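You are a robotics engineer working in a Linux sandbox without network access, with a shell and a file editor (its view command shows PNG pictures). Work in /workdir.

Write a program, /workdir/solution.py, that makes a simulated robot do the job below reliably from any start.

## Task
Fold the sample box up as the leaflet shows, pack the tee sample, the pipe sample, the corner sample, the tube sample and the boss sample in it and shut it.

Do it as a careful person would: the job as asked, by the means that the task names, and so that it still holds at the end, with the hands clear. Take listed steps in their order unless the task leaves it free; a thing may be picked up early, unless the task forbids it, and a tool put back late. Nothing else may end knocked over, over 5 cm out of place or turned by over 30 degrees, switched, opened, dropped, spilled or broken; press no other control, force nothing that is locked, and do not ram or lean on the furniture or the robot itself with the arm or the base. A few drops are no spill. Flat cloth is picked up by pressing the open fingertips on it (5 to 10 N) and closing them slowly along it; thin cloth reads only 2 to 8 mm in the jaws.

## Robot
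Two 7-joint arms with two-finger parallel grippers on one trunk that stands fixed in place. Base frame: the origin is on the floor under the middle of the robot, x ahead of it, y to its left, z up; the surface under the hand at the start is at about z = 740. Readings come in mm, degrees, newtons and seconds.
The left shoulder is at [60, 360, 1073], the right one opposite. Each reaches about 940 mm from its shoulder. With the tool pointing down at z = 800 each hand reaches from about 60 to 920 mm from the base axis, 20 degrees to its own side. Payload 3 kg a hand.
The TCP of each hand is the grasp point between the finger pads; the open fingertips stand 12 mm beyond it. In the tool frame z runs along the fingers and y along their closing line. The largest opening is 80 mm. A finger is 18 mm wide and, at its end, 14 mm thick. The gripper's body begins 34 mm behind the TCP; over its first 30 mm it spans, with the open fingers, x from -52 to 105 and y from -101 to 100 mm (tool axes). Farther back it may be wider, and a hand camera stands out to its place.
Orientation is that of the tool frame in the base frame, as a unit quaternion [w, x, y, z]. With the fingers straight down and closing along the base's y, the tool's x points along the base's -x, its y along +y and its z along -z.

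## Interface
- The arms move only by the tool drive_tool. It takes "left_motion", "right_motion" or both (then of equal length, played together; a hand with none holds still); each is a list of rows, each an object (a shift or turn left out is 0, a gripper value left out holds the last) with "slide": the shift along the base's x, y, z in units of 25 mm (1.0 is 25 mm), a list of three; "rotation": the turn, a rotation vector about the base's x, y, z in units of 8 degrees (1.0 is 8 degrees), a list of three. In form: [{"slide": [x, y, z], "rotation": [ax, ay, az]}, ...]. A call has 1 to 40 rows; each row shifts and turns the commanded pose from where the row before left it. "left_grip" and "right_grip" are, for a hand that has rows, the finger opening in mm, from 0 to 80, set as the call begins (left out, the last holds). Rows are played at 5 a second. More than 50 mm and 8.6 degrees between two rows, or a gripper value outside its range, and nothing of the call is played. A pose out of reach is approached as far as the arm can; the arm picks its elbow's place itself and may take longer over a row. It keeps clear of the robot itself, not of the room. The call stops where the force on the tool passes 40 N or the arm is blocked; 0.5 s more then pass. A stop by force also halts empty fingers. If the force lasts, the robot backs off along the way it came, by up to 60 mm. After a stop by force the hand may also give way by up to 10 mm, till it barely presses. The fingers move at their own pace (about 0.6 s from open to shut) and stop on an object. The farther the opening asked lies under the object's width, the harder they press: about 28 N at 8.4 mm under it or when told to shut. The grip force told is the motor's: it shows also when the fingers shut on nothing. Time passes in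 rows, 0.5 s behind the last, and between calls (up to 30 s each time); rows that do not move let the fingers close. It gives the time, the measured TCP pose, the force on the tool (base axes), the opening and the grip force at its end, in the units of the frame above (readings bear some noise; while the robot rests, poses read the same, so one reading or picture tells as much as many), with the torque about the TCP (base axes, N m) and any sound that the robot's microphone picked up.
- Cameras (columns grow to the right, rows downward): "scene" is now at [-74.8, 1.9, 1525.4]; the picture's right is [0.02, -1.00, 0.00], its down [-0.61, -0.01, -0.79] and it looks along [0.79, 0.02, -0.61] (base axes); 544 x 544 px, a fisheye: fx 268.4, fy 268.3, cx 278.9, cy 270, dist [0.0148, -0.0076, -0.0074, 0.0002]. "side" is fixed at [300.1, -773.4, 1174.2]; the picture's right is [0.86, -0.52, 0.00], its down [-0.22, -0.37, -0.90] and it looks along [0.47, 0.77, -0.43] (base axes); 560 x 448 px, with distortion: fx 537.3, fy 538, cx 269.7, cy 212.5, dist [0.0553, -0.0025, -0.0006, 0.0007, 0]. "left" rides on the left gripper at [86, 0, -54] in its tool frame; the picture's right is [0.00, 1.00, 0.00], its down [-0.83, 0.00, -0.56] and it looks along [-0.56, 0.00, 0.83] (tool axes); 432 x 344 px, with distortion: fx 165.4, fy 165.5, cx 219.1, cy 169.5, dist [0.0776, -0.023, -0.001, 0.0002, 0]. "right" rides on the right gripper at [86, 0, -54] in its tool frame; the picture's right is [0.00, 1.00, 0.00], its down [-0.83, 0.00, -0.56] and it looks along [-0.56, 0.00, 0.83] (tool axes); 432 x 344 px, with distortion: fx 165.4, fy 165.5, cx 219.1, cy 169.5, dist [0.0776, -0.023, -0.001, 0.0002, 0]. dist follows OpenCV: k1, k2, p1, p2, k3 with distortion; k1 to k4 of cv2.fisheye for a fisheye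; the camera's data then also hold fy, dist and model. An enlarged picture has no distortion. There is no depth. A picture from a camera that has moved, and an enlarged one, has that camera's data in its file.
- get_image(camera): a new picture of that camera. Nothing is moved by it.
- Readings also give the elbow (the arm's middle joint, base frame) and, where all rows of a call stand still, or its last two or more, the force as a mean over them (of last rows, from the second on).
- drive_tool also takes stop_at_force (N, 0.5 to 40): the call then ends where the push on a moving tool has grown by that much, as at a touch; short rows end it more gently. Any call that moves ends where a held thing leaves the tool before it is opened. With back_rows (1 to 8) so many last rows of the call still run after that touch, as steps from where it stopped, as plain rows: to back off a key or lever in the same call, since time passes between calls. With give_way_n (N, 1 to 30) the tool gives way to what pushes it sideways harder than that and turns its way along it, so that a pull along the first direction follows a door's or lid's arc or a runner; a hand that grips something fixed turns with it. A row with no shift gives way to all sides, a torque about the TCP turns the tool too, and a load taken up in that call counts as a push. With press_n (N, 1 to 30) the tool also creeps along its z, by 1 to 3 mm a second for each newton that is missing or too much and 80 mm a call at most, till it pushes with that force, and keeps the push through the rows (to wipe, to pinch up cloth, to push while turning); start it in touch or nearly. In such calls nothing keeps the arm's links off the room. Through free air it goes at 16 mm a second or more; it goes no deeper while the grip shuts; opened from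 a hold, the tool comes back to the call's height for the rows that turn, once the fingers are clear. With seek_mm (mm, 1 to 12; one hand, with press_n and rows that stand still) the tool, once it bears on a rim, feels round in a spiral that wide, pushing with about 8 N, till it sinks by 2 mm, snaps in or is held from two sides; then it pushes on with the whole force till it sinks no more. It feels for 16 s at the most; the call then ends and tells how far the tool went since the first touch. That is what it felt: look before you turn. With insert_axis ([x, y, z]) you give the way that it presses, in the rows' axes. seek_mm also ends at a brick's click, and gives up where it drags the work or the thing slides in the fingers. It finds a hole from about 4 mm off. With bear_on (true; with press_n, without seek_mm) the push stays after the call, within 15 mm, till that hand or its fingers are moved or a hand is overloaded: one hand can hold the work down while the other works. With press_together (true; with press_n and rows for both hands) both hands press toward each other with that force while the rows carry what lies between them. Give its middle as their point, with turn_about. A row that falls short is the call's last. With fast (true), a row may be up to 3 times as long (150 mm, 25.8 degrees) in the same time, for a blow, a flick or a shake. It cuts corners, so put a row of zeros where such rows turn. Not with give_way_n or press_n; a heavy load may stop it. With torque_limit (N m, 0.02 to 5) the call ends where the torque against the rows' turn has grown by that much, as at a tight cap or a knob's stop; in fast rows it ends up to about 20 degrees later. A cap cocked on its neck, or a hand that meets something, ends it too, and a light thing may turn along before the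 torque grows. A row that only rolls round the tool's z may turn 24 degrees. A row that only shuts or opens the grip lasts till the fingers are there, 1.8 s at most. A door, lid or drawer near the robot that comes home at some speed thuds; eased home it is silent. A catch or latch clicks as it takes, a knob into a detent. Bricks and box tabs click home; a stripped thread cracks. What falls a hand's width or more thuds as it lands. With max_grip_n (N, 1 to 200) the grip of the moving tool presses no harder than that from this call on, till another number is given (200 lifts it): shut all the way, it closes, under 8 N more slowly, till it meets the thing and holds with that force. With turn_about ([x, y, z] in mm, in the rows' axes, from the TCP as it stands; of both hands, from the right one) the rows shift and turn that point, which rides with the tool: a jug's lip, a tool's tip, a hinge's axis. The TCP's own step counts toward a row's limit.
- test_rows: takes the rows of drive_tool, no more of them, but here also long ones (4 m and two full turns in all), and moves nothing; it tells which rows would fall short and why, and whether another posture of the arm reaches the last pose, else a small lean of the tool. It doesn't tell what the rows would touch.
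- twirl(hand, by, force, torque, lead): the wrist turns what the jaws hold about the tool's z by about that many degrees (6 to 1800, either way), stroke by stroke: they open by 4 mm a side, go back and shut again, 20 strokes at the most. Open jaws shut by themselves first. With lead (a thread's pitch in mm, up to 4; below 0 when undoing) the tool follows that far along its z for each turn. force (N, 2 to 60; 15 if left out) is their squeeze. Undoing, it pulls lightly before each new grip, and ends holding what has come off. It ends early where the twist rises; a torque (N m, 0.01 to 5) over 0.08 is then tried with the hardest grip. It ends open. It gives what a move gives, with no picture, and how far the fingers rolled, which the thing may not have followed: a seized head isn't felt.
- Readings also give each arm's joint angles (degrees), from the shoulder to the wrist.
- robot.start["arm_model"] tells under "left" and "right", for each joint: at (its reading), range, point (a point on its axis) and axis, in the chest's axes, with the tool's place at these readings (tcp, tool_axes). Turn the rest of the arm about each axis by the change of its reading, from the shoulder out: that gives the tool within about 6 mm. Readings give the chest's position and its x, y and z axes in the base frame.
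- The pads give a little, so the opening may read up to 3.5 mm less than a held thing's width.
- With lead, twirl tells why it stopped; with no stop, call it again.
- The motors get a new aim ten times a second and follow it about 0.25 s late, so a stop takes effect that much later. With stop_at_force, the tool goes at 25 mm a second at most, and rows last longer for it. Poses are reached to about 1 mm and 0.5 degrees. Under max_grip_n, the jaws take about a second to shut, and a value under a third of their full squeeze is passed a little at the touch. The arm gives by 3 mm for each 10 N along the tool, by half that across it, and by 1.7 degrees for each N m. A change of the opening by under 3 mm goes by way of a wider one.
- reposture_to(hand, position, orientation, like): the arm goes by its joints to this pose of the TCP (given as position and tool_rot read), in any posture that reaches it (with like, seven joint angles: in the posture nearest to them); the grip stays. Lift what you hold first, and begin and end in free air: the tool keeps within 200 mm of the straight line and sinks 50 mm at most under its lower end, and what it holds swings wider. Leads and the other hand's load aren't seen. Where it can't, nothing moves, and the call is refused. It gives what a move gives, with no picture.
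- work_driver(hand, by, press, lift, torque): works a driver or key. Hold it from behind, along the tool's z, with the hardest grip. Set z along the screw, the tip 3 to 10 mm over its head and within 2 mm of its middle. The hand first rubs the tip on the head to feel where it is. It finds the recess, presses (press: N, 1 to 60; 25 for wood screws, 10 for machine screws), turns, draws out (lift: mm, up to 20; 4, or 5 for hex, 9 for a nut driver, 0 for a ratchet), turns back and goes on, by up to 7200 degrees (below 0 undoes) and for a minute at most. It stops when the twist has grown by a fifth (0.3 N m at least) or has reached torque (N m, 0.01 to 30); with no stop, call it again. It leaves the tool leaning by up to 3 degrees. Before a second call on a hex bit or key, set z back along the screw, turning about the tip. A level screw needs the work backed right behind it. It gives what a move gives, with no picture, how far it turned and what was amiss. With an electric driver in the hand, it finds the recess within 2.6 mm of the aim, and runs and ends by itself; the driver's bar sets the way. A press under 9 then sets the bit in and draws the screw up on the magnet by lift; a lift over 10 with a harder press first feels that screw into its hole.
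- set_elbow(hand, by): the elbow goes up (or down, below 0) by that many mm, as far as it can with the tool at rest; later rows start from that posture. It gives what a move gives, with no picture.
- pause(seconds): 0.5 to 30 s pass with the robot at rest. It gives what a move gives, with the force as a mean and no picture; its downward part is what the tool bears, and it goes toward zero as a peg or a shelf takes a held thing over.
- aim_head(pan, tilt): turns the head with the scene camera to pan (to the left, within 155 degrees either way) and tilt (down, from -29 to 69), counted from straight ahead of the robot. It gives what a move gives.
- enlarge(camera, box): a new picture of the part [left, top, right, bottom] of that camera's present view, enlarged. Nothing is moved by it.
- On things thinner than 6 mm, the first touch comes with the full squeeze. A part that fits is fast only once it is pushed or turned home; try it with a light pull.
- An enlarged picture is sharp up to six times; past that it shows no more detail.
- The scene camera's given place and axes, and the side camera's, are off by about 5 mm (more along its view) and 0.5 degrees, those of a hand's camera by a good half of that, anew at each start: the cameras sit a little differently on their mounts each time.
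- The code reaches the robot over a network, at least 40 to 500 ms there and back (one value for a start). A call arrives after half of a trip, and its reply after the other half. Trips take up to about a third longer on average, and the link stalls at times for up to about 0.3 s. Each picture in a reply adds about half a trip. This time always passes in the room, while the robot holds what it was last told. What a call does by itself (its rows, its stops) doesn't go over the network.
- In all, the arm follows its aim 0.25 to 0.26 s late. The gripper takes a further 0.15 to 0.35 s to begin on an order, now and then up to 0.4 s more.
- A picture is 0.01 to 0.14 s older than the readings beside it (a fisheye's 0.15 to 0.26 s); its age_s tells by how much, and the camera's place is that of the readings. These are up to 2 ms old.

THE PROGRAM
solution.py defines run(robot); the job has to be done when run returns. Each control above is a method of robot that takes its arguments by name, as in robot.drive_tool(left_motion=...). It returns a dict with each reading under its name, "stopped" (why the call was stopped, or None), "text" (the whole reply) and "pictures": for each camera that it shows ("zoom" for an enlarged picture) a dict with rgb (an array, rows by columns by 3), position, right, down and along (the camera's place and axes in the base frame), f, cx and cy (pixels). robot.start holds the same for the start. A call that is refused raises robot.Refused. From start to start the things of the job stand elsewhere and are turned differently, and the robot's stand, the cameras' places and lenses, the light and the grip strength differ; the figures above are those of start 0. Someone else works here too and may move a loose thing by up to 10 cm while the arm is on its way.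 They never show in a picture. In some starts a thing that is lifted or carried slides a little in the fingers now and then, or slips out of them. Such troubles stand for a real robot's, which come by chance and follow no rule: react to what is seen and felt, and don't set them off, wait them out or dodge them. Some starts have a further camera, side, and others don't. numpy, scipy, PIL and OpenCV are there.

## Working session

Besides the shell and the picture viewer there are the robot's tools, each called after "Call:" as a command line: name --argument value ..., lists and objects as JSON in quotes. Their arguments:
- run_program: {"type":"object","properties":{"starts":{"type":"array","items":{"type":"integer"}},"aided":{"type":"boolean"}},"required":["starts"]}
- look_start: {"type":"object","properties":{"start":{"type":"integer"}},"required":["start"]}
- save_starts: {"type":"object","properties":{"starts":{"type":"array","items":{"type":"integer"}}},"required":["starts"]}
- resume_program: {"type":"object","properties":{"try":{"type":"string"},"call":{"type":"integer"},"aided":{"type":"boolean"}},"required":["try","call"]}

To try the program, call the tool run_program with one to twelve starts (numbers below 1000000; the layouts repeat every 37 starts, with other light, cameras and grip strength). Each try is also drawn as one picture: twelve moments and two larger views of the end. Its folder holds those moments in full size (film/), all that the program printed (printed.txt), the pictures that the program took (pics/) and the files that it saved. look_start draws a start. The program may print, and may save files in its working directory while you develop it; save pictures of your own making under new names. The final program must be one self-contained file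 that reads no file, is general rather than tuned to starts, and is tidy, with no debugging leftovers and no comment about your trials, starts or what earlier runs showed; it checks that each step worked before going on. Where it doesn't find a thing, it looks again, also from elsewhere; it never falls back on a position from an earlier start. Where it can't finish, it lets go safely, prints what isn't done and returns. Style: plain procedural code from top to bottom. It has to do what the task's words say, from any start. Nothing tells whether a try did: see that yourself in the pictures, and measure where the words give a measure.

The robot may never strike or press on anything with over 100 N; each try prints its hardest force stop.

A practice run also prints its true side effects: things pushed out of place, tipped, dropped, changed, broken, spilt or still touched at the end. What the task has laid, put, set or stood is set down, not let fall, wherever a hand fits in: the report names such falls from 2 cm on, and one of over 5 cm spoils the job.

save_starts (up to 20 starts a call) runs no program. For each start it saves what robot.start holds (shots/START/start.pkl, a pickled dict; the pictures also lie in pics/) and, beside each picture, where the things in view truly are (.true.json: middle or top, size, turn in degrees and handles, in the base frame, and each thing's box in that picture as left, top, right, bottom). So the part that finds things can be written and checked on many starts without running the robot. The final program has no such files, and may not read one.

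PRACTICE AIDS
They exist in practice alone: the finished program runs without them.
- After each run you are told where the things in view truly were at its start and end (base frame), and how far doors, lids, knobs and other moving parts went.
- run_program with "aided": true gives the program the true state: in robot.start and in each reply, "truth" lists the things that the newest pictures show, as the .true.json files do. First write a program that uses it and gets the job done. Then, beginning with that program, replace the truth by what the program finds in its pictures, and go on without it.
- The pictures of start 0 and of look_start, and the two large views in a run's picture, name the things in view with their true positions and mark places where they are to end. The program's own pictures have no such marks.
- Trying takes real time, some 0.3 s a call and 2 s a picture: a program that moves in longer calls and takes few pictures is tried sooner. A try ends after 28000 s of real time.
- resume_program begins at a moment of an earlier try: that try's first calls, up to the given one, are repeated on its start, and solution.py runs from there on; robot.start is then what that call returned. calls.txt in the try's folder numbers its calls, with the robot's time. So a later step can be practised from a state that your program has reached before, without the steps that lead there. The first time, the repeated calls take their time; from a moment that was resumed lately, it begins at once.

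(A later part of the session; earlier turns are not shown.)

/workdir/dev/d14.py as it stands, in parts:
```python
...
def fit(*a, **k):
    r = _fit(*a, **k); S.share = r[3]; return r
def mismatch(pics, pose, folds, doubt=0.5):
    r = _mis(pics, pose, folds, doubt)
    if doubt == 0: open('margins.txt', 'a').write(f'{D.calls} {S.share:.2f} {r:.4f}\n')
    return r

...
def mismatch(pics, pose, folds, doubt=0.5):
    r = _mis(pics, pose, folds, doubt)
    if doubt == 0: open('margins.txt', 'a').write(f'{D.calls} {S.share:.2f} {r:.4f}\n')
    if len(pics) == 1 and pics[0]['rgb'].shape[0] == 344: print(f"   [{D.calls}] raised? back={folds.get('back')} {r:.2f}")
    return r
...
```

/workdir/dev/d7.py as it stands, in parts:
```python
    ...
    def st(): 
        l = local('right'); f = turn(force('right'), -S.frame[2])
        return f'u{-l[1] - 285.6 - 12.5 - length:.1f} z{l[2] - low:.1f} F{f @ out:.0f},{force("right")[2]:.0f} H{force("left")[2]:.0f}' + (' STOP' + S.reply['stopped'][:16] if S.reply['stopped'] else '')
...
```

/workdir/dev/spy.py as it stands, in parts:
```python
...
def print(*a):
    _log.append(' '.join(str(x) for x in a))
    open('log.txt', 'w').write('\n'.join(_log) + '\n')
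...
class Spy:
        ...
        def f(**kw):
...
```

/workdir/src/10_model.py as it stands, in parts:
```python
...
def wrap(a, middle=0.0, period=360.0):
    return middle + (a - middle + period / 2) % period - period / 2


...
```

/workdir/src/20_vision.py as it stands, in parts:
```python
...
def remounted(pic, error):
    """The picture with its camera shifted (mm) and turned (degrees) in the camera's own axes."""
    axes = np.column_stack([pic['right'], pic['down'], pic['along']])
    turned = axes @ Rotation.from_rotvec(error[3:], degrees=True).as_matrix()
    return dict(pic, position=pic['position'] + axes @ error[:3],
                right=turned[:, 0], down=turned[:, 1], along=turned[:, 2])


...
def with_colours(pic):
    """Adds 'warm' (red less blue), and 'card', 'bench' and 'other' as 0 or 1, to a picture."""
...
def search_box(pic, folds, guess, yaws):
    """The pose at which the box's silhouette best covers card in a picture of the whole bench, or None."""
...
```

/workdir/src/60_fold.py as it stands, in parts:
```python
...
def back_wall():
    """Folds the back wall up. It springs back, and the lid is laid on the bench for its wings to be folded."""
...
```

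```bash
cd /workdir
for s in 119 122; do echo == $s; sed -n '/## folding the back wall/,$p' runs/078_start$s/log.txt | grep -v -E "inspect|reposture|scan|packed|lidz" | cut -c1-190; done; for s in 119 122; do sed -n '/## shut_lid/,$p' runs/078_start$s/trace.txt | sed -n 1,26p | cut -c1-200; done
```

```text
== 119
## folding the back wall up call 235 t=526
   [239] box [ 546. -113.   -0.] err [-1.5 -1.1 -0.5] 0.86 b=1/-0
   [250] box [549.  18.   0.] err [-1.5 -1.   0.2] 0.86 b=1/-0
   [259] raised? back=90 0.05
   [259] raised? back=0.5036469090024529 0.55
   [272] box [550.  17.   0.] err [-1.4 -0.7  0.2] 0.82 b=1/-0
## creasing the flap call 272 t=614
   [276] box [549.  17.   0.] err [-1.7 -0.7  0.3] 0.83 b=1/-0 f=0/1
   [297] box [550.  18.   0.] err [-0.9  0.1  0.2] 0.81 b=0/-1 f=52/54
## creasing the far wing call 297 t=672
   [301] box [550.  18.   0.] err [-0.5 -0.1  0.1] 0.82 b=0/-1 fw=0/0
   [323] box [550.  16.   0.] err [-0.8 -0.5  0.3] 0.85 b=1/-1 fw=98/97
## creasing the near wing call 323 t=738
   [327] box [550.  16.   0.] err [-1.  -0.8  0.2] 0.83 b=1/-1 nw=0/0
   [342] box [552.  16.   0.] err [-1.5  0.1  0.2] 0.83 b=1/-1 nw=92/91
## packing the samples call 342 t=791
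   [346] box [551.  16.   0.] err [-1.6  0.   0.3] 0.83 b=1/-1
   [367] box [552.  16.   0.] err [-1.5  0.   0.2] 0.83 b=1/0
   [389] box [551.  16.   0.] err [-1.6 -0.1  0.3] 0.82 b=1/0
   [410] box [551.  16.   0.] err [-1.7  0.4  0.2] 0.79 b=1/0
   [435] box [551.  16.   0.] err [-1.6 -0.1  0.3] 0.84 b=1/0
   [459] box [551.  16.   0.] err [-1.6  0.   0.2] 0.83 b=1/0
## shutting the lid call 459 t=1006
   [459] shut False ns=89 fs=90 nbe=90 fbe=90 nfe=90 ffe=90 f=90 r=79 i=100 b=1 f=53 fw=98 nw=92 || fw=90 iw=100 lbe=90 lfe=90 ls=90 rbe=90 rfe=90 rs=89 wt=79
   [486] stopped in row 10 (right hand): the force on the tool passed its limit at 45 N (the readings are from after the stop); the commanded pose is now the measured one
shutting the lid: stopped in row 10 (right hand): the force on the tool passed its limit at 45 N (the readings are from after the stop); the commanded pose is now the measured one
   [493] shut False ns=89 fs=90 nbe=90 fbe=90 nfe=90 ffe=90 f=90 r=79 i=100 f=53 fw=98 nw=92 l=47 || lf=63
   [496] stopped in row 19 (left hand): the force on the tool passed its limit at 40 N (the readings are from after the stop); the commanded pose is now the measured one
shutting the lid: stopped in row 19 (left hand): the force on the tool passed its limit at 40 N (the readings are from after the stop); the commanded pose is now the measured one
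   [504] shut False ns=89 fs=90 nbe=90 fbe=90 nfe=90 ffe=90 f=90 r=79 i=100 f=53 fw=98 nw=92 l=54 || lf=63
shutting the lid: the left jaws read 0.0 mm
   [516] shut False ns=89 fs=90 nbe=90 fbe=90 nfe=90 ffe=90 f=90 r=79 i=100 f=53 fw=98 nw=92 l=55 || lf=63
shutting the lid: the left jaws read 17.4 mm
   [531] shut False ns=89 fs=90 nbe=90 fbe=90 nfe=90 ffe=90 f=90 r=79 i=100 f=53 fw=98 nw=92 l=56 || lf=63
Not done: shutting the lid, and the steps after it.
t=1127
== 122
## folding the back wall up call 266 t=585
   [270] box [ 606. -110.    0.] err [ 0.6 -0.   0.3] 0.86 b=1/-0
   [281] box [602.  21.  -0.] err [ 0.1  0.6 -0.2] 0.86 b=0/-0
   [290] raised? back=90 0.06
   [290] raised? back=0.48020054144718705 0.53
   [303] box [602.  22.  -0.] err [-0.2  0.6 -0.1] 0.86 b=1/0
## creasing the flap call 303 t=673
   [307] box [602.  22.  -0.] err [-0.1  0.5 -0.2] 0.89 b=1/0 f=0/1
   [329] box [603.  21.  -0.] err [ 0.5  0.3 -0.1] 0.85 b=0/0 f=55/55
## creasing the far wing call 329 t=733
   [333] box [603.  22.  -0.] err [ 0.6  0.7 -0.1] 0.81 b=0/0 fw=0/0
   [356] box [603.  20.  -0.] err [-0.1  1.2 -0.1] 0.83 b=1/-0 fw=98/97
## creasing the near wing call 356 t=802
   [360] box [603.  20.  -0.] err [-0.   1.2 -0.1] 0.84 b=1/-0 nw=0/0
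   [377] box [605.  21.  -0.] err [ 0.4  0.6 -0.1] 0.84 b=1/-0 nw=93/92
## packing the samples call 377 t=858
   [381] box [605.  21.  -0.] err [ 0.3  0.6 -0.1] 0.80 b=1/-0
   [402] box [605.  21.  -0.] err [ 0.3  0.6 -0.2] 0.83 b=1/0
   [413] stopped in row 8 (left hand): the held thing left the tool; the commanded pose is now the measured one
packing the samples: stopped in row 8 (left hand): the held thing left the tool; the commanded pose is now the measured one
   [421] box [605.  21.  -0.] err [ 0.3  0.5 -0.1] 0.80 b=1/0
   [442] box [605.  21.  -0.] err [ 0.2  0.6 -0.2] 0.83 b=1/0
   [466] box [605.  21.  -0.] err [ 0.   0.6 -0.1] 0.87 b=1/0
   [488] box [605.  21.  -0.] err [ 0.3  0.6 -0.2] 0.85 b=1/0
   [509] box [605.  21.  -0.] err [ 0.1  0.8 -0.1] 0.84 b=1/0
## shutting the lid call 509 t=1104
   [509] shut False ns=88 fs=90 nbe=90 fbe=90 nfe=90 ffe=90 f=90 r=79 i=100 f=53 fw=97 nw=93 || fw=90 iw=97 lbe=90 lfe=90 ls=90 rbe=90 rfe=90 rs=89 wt=82
   [536] stopped in row 11 (right hand): the force on the tool passed its limit at 42 N (the readings are from after the stop); the commanded pose is now the measured one
shutting the lid: stopped in row 11 (right hand): the force on the tool passed its limit at 42 N (the readings are from after the stop); the commanded pose is now the measured one
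   [544] shut False ns=88 fs=90 nbe=90 fbe=90 nfe=90 ffe=90 f=90 r=79 i=100 f=53 fw=97 nw=93 l=55 || 
shutting the lid: the left jaws read 17.4 mm
   [559] shut False ns=88 fs=90 nbe=90 fbe=90 nfe=90 ffe=90 f=90 r=79 i=100 f=53 fw=97 nw=93 l=57 || 
shutting the lid: the left jaws read 17.0 mm
   [574] shut False ns=88 fs=90 nbe=90 fbe=90 nfe=90 ffe=90 f=90 r=79 i=100 f=53 fw=97 nw=93 l=57 || 
shutting the lid: the left jaws read 17.2 mm
   [589] shut False ns=88 fs=90 nbe=90 fbe=90 nfe=90 ffe=90 f=90 r=79 i=100 f=53 fw=97 nw=93 l=57 || 
Not done: shutting the lid, and the steps after it.
t=1239
## shut_lid
[461] r[  87. -230.  110.] F[ 0. -0. -0.] w44 | llw=97 lf=54 rlw=91 box[ 2. -0. -0.] t0 lidz 3
[463] l[ 0. 79. 21.] F[ 0.  1. -0.] w30 | llw=97 lf=54 box[ 2. -0. -0.] t0 lidz 3
[465] l[ 0. 79. 21.] F[-2.  0.  2.] w9 | llw=97 lf=54 box[ 2. -0. -0.] t0 lidz 3
[467] r[  86. -231.   27.] F[-0.  0.  0.] w44 | llw=97 lf=54 box[ 2. -0. -0.] t0 lidz 3
[469] r[  87. -231.   27.] F[ 1. -2.  0.] w2 | llw=90 lf=54 box[ 1. -0. -0.] t0 lidz 3
[471] r[  88. -161.  130.] F[ 1. -3. -0.] w2 | llw=90 l=3 lf=54 box[ 1.  1. -0.] t0 lidz 98
[473] r[  87. -214.   73.] F[ 0. -3.  1.] w2 | llw=90 l=6 lf=54 box[ 1. -0. -0.] t0 lidz 43
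[475] r[  87. -214.   73.] F[ 0. -1. -0.] w44 | llw=90 lf=53 box[ 1. -1. -0.] t0 lidz 2
[477] r[  87. -213.  171.] F[-1.  0. -0.] w44 | llw=90 box[ 1. -1. -0.] t0 lidz -740
[479] r[  -2. -346.   12.] F[-0. -0.  0.] w0 | lf=53 rlw=91 box[ 2. -0. -0.] t0 lidz 2
[481] r[  3. -92. 185.] F[-0. -1.  1.] w0 | l=65 lf=65 rlw=91 box[3. 1. 1.] t0 lidz 106
[483] l[ 0. 78. 22.] F[-1.  1.  0.] w30 | l=65 lf=65 rlw=91 box[3. 1. 1.] t0 lidz 106
[485] l[ -1. 260. 129.] F[ 1. -0.  0.] w30 | bw=34 llw=90 l=66 lf=65 rlw=91 box[3. 1. 1.] t0 lidz 106
[487] r[  4. -14. 177.] F[ 1. -1.  5.] w0 | bw=36 llw=91 l=78 lf=65 rlw=91 box[ 7. 38.  1.] t0 lidz 102
## shut_lid
[495] r[  87. -234.  110.] F[-0. -1. -0.] w44 | llw=91 l=34 lf=63 rlw=91 box[ 7. 38.  1.] t0 lidz 45
[497] l[-2. 78. 31.] F[-0.  0. -0.] w30 | llw=91 lf=63 box[ 7. 38.  1.] t0 lidz -740
## shut_lid
[506] r[  87. -231.  111.] F[-1.  0. -0.] w44 | llw=91 l=34 lf=63 rlw=91 box[ 6. 47. -0.] t0 lidz 44
[508] l[ 1. 78. 31.] F[-5.  5. 23.] w30 | llw=91 lf=63 box[ 6. 47. -0.] t0 lidz -740
[510] l[ 2. 77. 31.] F[-2.  1. 22.] w0 | llw=91 lf=63 box[ 6. 47. -0.] t0 lidz -740
## shut_lid
[518] r[  88. -232.  111.] F[-0.  1. -0.] w44 | llw=91 l=34 lf=63 rlw=91 box[ 6. 47. -0.] t0 lidz 44
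[520] l[-1. 79. 21.] F[-0.  0. -0.] w30 | llw=91 lf=63 box[ 6. 47. -0.] t0 lidz -740
[522] l[-0. 79. 21.] F[-0. -0. -0.] w17 | llw=91 lf=63 box[ 6. 47. -0.] t0 lidz -740
## shut_lid
[511] r[  87. -233.  110.] F[ 1. -1. -0.] w44 | llw=97 lf=55 rlw=92 box[-0. -1.  0.] t0 lidz 2
[513] l[-0. 80. 22.] F[ 1. -0.  1.] w30 | llw=97 lf=55 box[-0. -1.  0.] t0 lidz 2
[515] l[-0. 80. 22.] F[ 0. -1.  1.] w9 | llw=97 lf=55 box[-0.  1.  0.] t0 lidz 2
[517] r[  86. -233.   26.] F[ 1. -0.  0.] w44 | llw=97 lf=55 box[-0.  1.  0.] t0 lidz 2
[519] r[  86. -233.   26.] F[ 0. -0. -0.] w3 | llw=90 lf=55 box[-0.  2.  0.] t0 lidz 2
[521] r[  87. -164.  131.] F[ 0. -2.  1.] w3 | llw=90 l=5 lf=55 box[-0.  2.  0.] t0 lidz 95
[523] r[  87. -215.   73.] F[ 2. -4.  2.] w3 | llw=90 l=5 lf=55 box[-0.  3.  0.] t0 lidz 42
[525] r[  86. -214.   73.] F[0. 0. 0.] w44 | llw=90 lf=55 box[-0.  1.  0.] t0 lidz 2
[527] r[  86. -213.  169.] F[0. 0. 0.] w44 | llw=90 box[-0.  1.  0.] t0 lidz -740
[529] r[  -0. -344.   13.] F[ 0. -0.  0.] w0 | llw=90 lf=55 rlw=92 box[-0.  1.  0.] t0 lidz 2
[531] r[ -1. -90. 185.] F[ 1. -1.  1.] w0 | llw=90 l=66 lf=66 rlw=92 box[-0.  2.  0.] t0 lidz 106
[533] l[ 1. 78. 22.] F[0. 0. 0.] w30 | llw=90 l=66 lf=66 rlw=92 box[-0.  2.  0.] t0 lidz 106
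[535] l[  0. 258. 130.] F[ 1. -0. -0.] w30 | bw=35 llw=90 l=66 lf=66 rlw=92 box[-0.  2.  0.] t0 lidz 106
[537] r[  6. -12. 176.] F[ 2. -2.  4.] w0 | bw=37 llw=91 l=77 lf=66 rlw=92 box[ 6. 40.  0.] t0 lidz 102
## shut_lid
[546] r[  87. -232.  110.] F[-1.  0.  1.] w44 | llw=91 l=35 lf=64 rlw=92 box[ 5. 40.  0.] t0 lidz 45
[548] l[ 1. 77. 24.] F[ 2. -3.  5.] w30 | llw=91 lf=64 box[ 5. 40.  0.] t0 lidz -740
[550] l[-0. 78. 23.] F[-0. -0.  3.] w17 | llw=91 lf=64 box[ 5. 40.  0.] t0 lidz -740
[552] l[-0. 78. 23.] F[-1.  0.  4.] w17 | llw=91 lf=64 box[ 5. 40.  0.] t0 lidz -740
## shut_lid
[561] r[  86. -231.  110.] F[0. 0. 0.] w44 | llw=91 l=34 lf=64 rlw=92 box[ 5. 45.  0.] t0 lidz 45
[563] l[ 0. 78. 23.] F[ 0. -1.  1.] w30 | llw=91 lf=64 box[ 5. 45.  0.] t0 lidz -740
[565] l[ 0. 78. 23.] F[-1. -0.  1.] w17 | llw=91 lf=64 box[ 5. 45.  0.] t0 lidz -740
[567] l[ 0. 78. 23.] F[-0.  1.  0.] w17 | llw=91 lf=64 box[ 5. 45.  0.] t0 lidz -740
## shut_lid
```

```bash
cd /workdir && cat > t21.py <<'E'
import sys,glob,pickle,re,numpy as np,cv2,time
G={}; exec(''.join(open(f).read() for f in sorted(glob.glob('src/*.py'))),G); globals().update({k:G[k] for k in ('fit','mismatch','with_colours','remounted','search_box','wrap','turn')})
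def load(f):
    d=pickle.load(open(f,'rb')); p=dict(d['pic'],rgb=cv2.imread(f[:-3]+'png')[...,::-1])
    return with_colours(remounted(p,d['state']['mount']['scene'])),d
for run in sys.argv[1:]:
    log=open(run+'/log.txt').read()
    for n in [int(m) for m in re.findall(r'\[(\d+)\] shut',log)][1:3]:
        fz=[f for f in sorted(glob.glob(run+'/p*_scenez.pkl')) if int(f[-15:-11])<=n][-1]
        fs=[f for f in sorted(glob.glob(run+'/p*_scene.pkl')) if int(f[-14:-10])<=n][-1]
        (pic,dz),(scene,ds)=load(fz),load(fs); st=dz['state']; T={**ds['truth'],**dz['truth']}
        tb=np.array([*T['sample box']['centre'][:2],wrap(T['sample box']['yaw']-180)])
        out=f"{run[-3:]} {n} moved {(tb-st['box']).round()} true b={T.get('back wall',{}).get('now',np.nan):.0f} l={T.get('lid',{}).get('now',np.nan):.0f}"
        F,pose=dict(st['folds']),st['box']; t=time.time()
        guesses=[{**F,'back':90,'lid':90,'flap':90}]+[{**F,'back':b,'lid':l} for b in range(0,81,10) for l in range(0,81,10)]
        for k in range(3):
            folds=min(guesses,key=lambda f:mismatch([pic],pose,f))
            pose,folds,_,share=fit([pic],pose,folds,('back','lid'))
            out+=f" | e{(pose-tb).round()} b{folds['back']:.0f} l{folds['lid']:.0f} s{share:.2f} m{mismatch([pic],pose,folds,0):.3f}"
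            if share>0.5: break
            p=search_box(scene,folds,pose[:2],pose[2]+np.arange(-20,21,4))
            if p is not None: pose=p
        print(out, f'{time.time()-t:.1f}s')
E
python3 t21.py runs/078_start1{01,12,13,16,19,21,22} runs/077_start1{19,21,22} runs/072_start11{2,3,4}
```

```text
101 531 moved [ 5. 34.  1.] true b=nan l=nan | e[-3. -1.  0.] b-3 l41 s0.73 m0.010 0.4s
101 543 moved [ 5. 34.  1.] true b=nan l=nan | e[-3. -1. -0.] b-3 l41 s0.73 m0.010 0.4s
112 555 moved [ 3. 33.  0.] true b=nan l=nan | e[-1. -2. -0.] b-7 l50 s0.76 m0.016 0.4s
112 566 moved [ 3. 43.  0.] true b=nan l=nan | e[-1. -2. -1.] b-7 l50 s0.76 m0.015 0.4s
113 523 moved [ 5. 35.  0.] true b=nan l=nan | e[-4. -1. -0.] b-7 l50 s0.73 m0.019 0.4s
113 535 moved [ 5. 35.  0.] true b=nan l=nan | e[-4. -1. -0.] b-7 l50 s0.73 m0.019 0.4s
116 520 moved [ 5. 34. -0.] true b=nan l=nan | e[-5.  3.  1.] b-6 l42 s0.73 m0.012 0.4s
116 532 moved [ 5. 34. -0.] true b=nan l=nan | e[-5.  3.  1.] b-6 l43 s0.72 m0.011 0.4s
119 493 moved [ 7. 38.  1.] true b=nan l=nan | e[-3. -4. -1.] b-6 l47 s0.61 m0.029 0.4s
119 504 moved [ 6. 47. -0.] true b=nan l=nan | e[ -2. -20.  -0.] b-7 l54 s0.31 m0.092 | e[-2. -5. -0.] b-4 l44 s0.58 m0.031 1.0s
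121 505 moved [ 5. 35. -0.] true b=nan l=nan | e[-5. -0.  0.] b-6 l43 s0.73 m0.017 0.4s
121 518 moved [ 5. 35. -0.] true b=nan l=nan | e[-5. -0.  0.] b-6 l43 s0.73 m0.017 0.4s
122 544 moved [ 5. 40.  0.] true b=nan l=nan | e[ -3. -26.   1.] b-4 l55 s0.41 m0.145 | e[-4. -1.  1.] b7 l33 s0.62 m0.061 1.0s
122 559 moved [ 5. 45.  0.] true b=nan l=nan | e[ -3. -34.   0.] b-3 l57 s0.44 m0.185 | e[-4. -2.  0.] b-3 l42 s0.75 m0.023 1.0s
119 558 moved [1. 0. 0.] true b=nan l=nan | e[-2. -5. -0.] b90 l90 s0.76 m0.008 0.4s
121 532 moved [ 2. -0.  0.] true b=nan l=nan | e[-5.  0. -0.] b87 l90 s0.95 m0.000 0.4s
122 546 moved [-0. -0.  1.] true b=nan l=nan | e[-3. -1. -0.] b87 l91 s0.98 m0.000 0.4s
112 523 moved [1. 1. 1.] true b=nan l=nan | e[-1. -2. -0.] b88 l90 s0.96 m0.003 0.4s
113 476 moved [1. 0. 0.] true b=nan l=nan | e[-4. -2. -0.] b87 l90 s0.99 m0.001 0.4s
114 488 moved [2. 1. 1.] true b=nan l=nan | e[-6. -0. -0.] b88 l90 s0.94 m0.001 0.4s
```

```bash
cd /workdir && ls && ls src dev old && wc -l src/*
```

```text
__pycache__
b2.py
brief.sh
dev
ed.py
ends.py
last.sh
layouts.pkl
mk.sh
mk2.sh
mock.py
old
pics
runs
sheet.py
shots
solution.py
src
start0
t1.py
t10.py
t11.py
t12.py
t13.py
t14.py
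t15.py
t16.py
t17.py
t18.py
t19.py
t2.py
t20.py
t21.py
t3.py
t4.py
t5.py
t7.py
t8.py
t9.py
dev:
c1.py
d1.py
d10.py
d11.py
d12.py
d13.py
d14.py
d2.py
d3.py
d4.py
d5.py
d6.py
d7.py
d8.py
d9.py
e1.py
e10.py
e11.py
e12.py
e13.py
e2.py
e3.py
e4.py
e5.py
e6.py
e7.py
e8.py
e9.py
edges.py
lib.py
spy.py
steps.py
steps_042.py
x1.py

old:
e1.py
e2.py
e3.py
e4.py
lib.py
solution_071.py
solution_073.py
src_063
src_068
src_072
src_073
steps.py

src:
10_model.py
20_vision.py
30_samples.py
40_motion.py
50_look.py
60_fold.py
70_pack.py
90_main.py
  102 src/10_model.py
  163 src/20_vision.py
   55 src/30_samples.py
  175 src/40_motion.py
   87 src/50_look.py
  403 src/60_fold.py
  172 src/70_pack.py
   78 src/90_main.py
 1235 total
```

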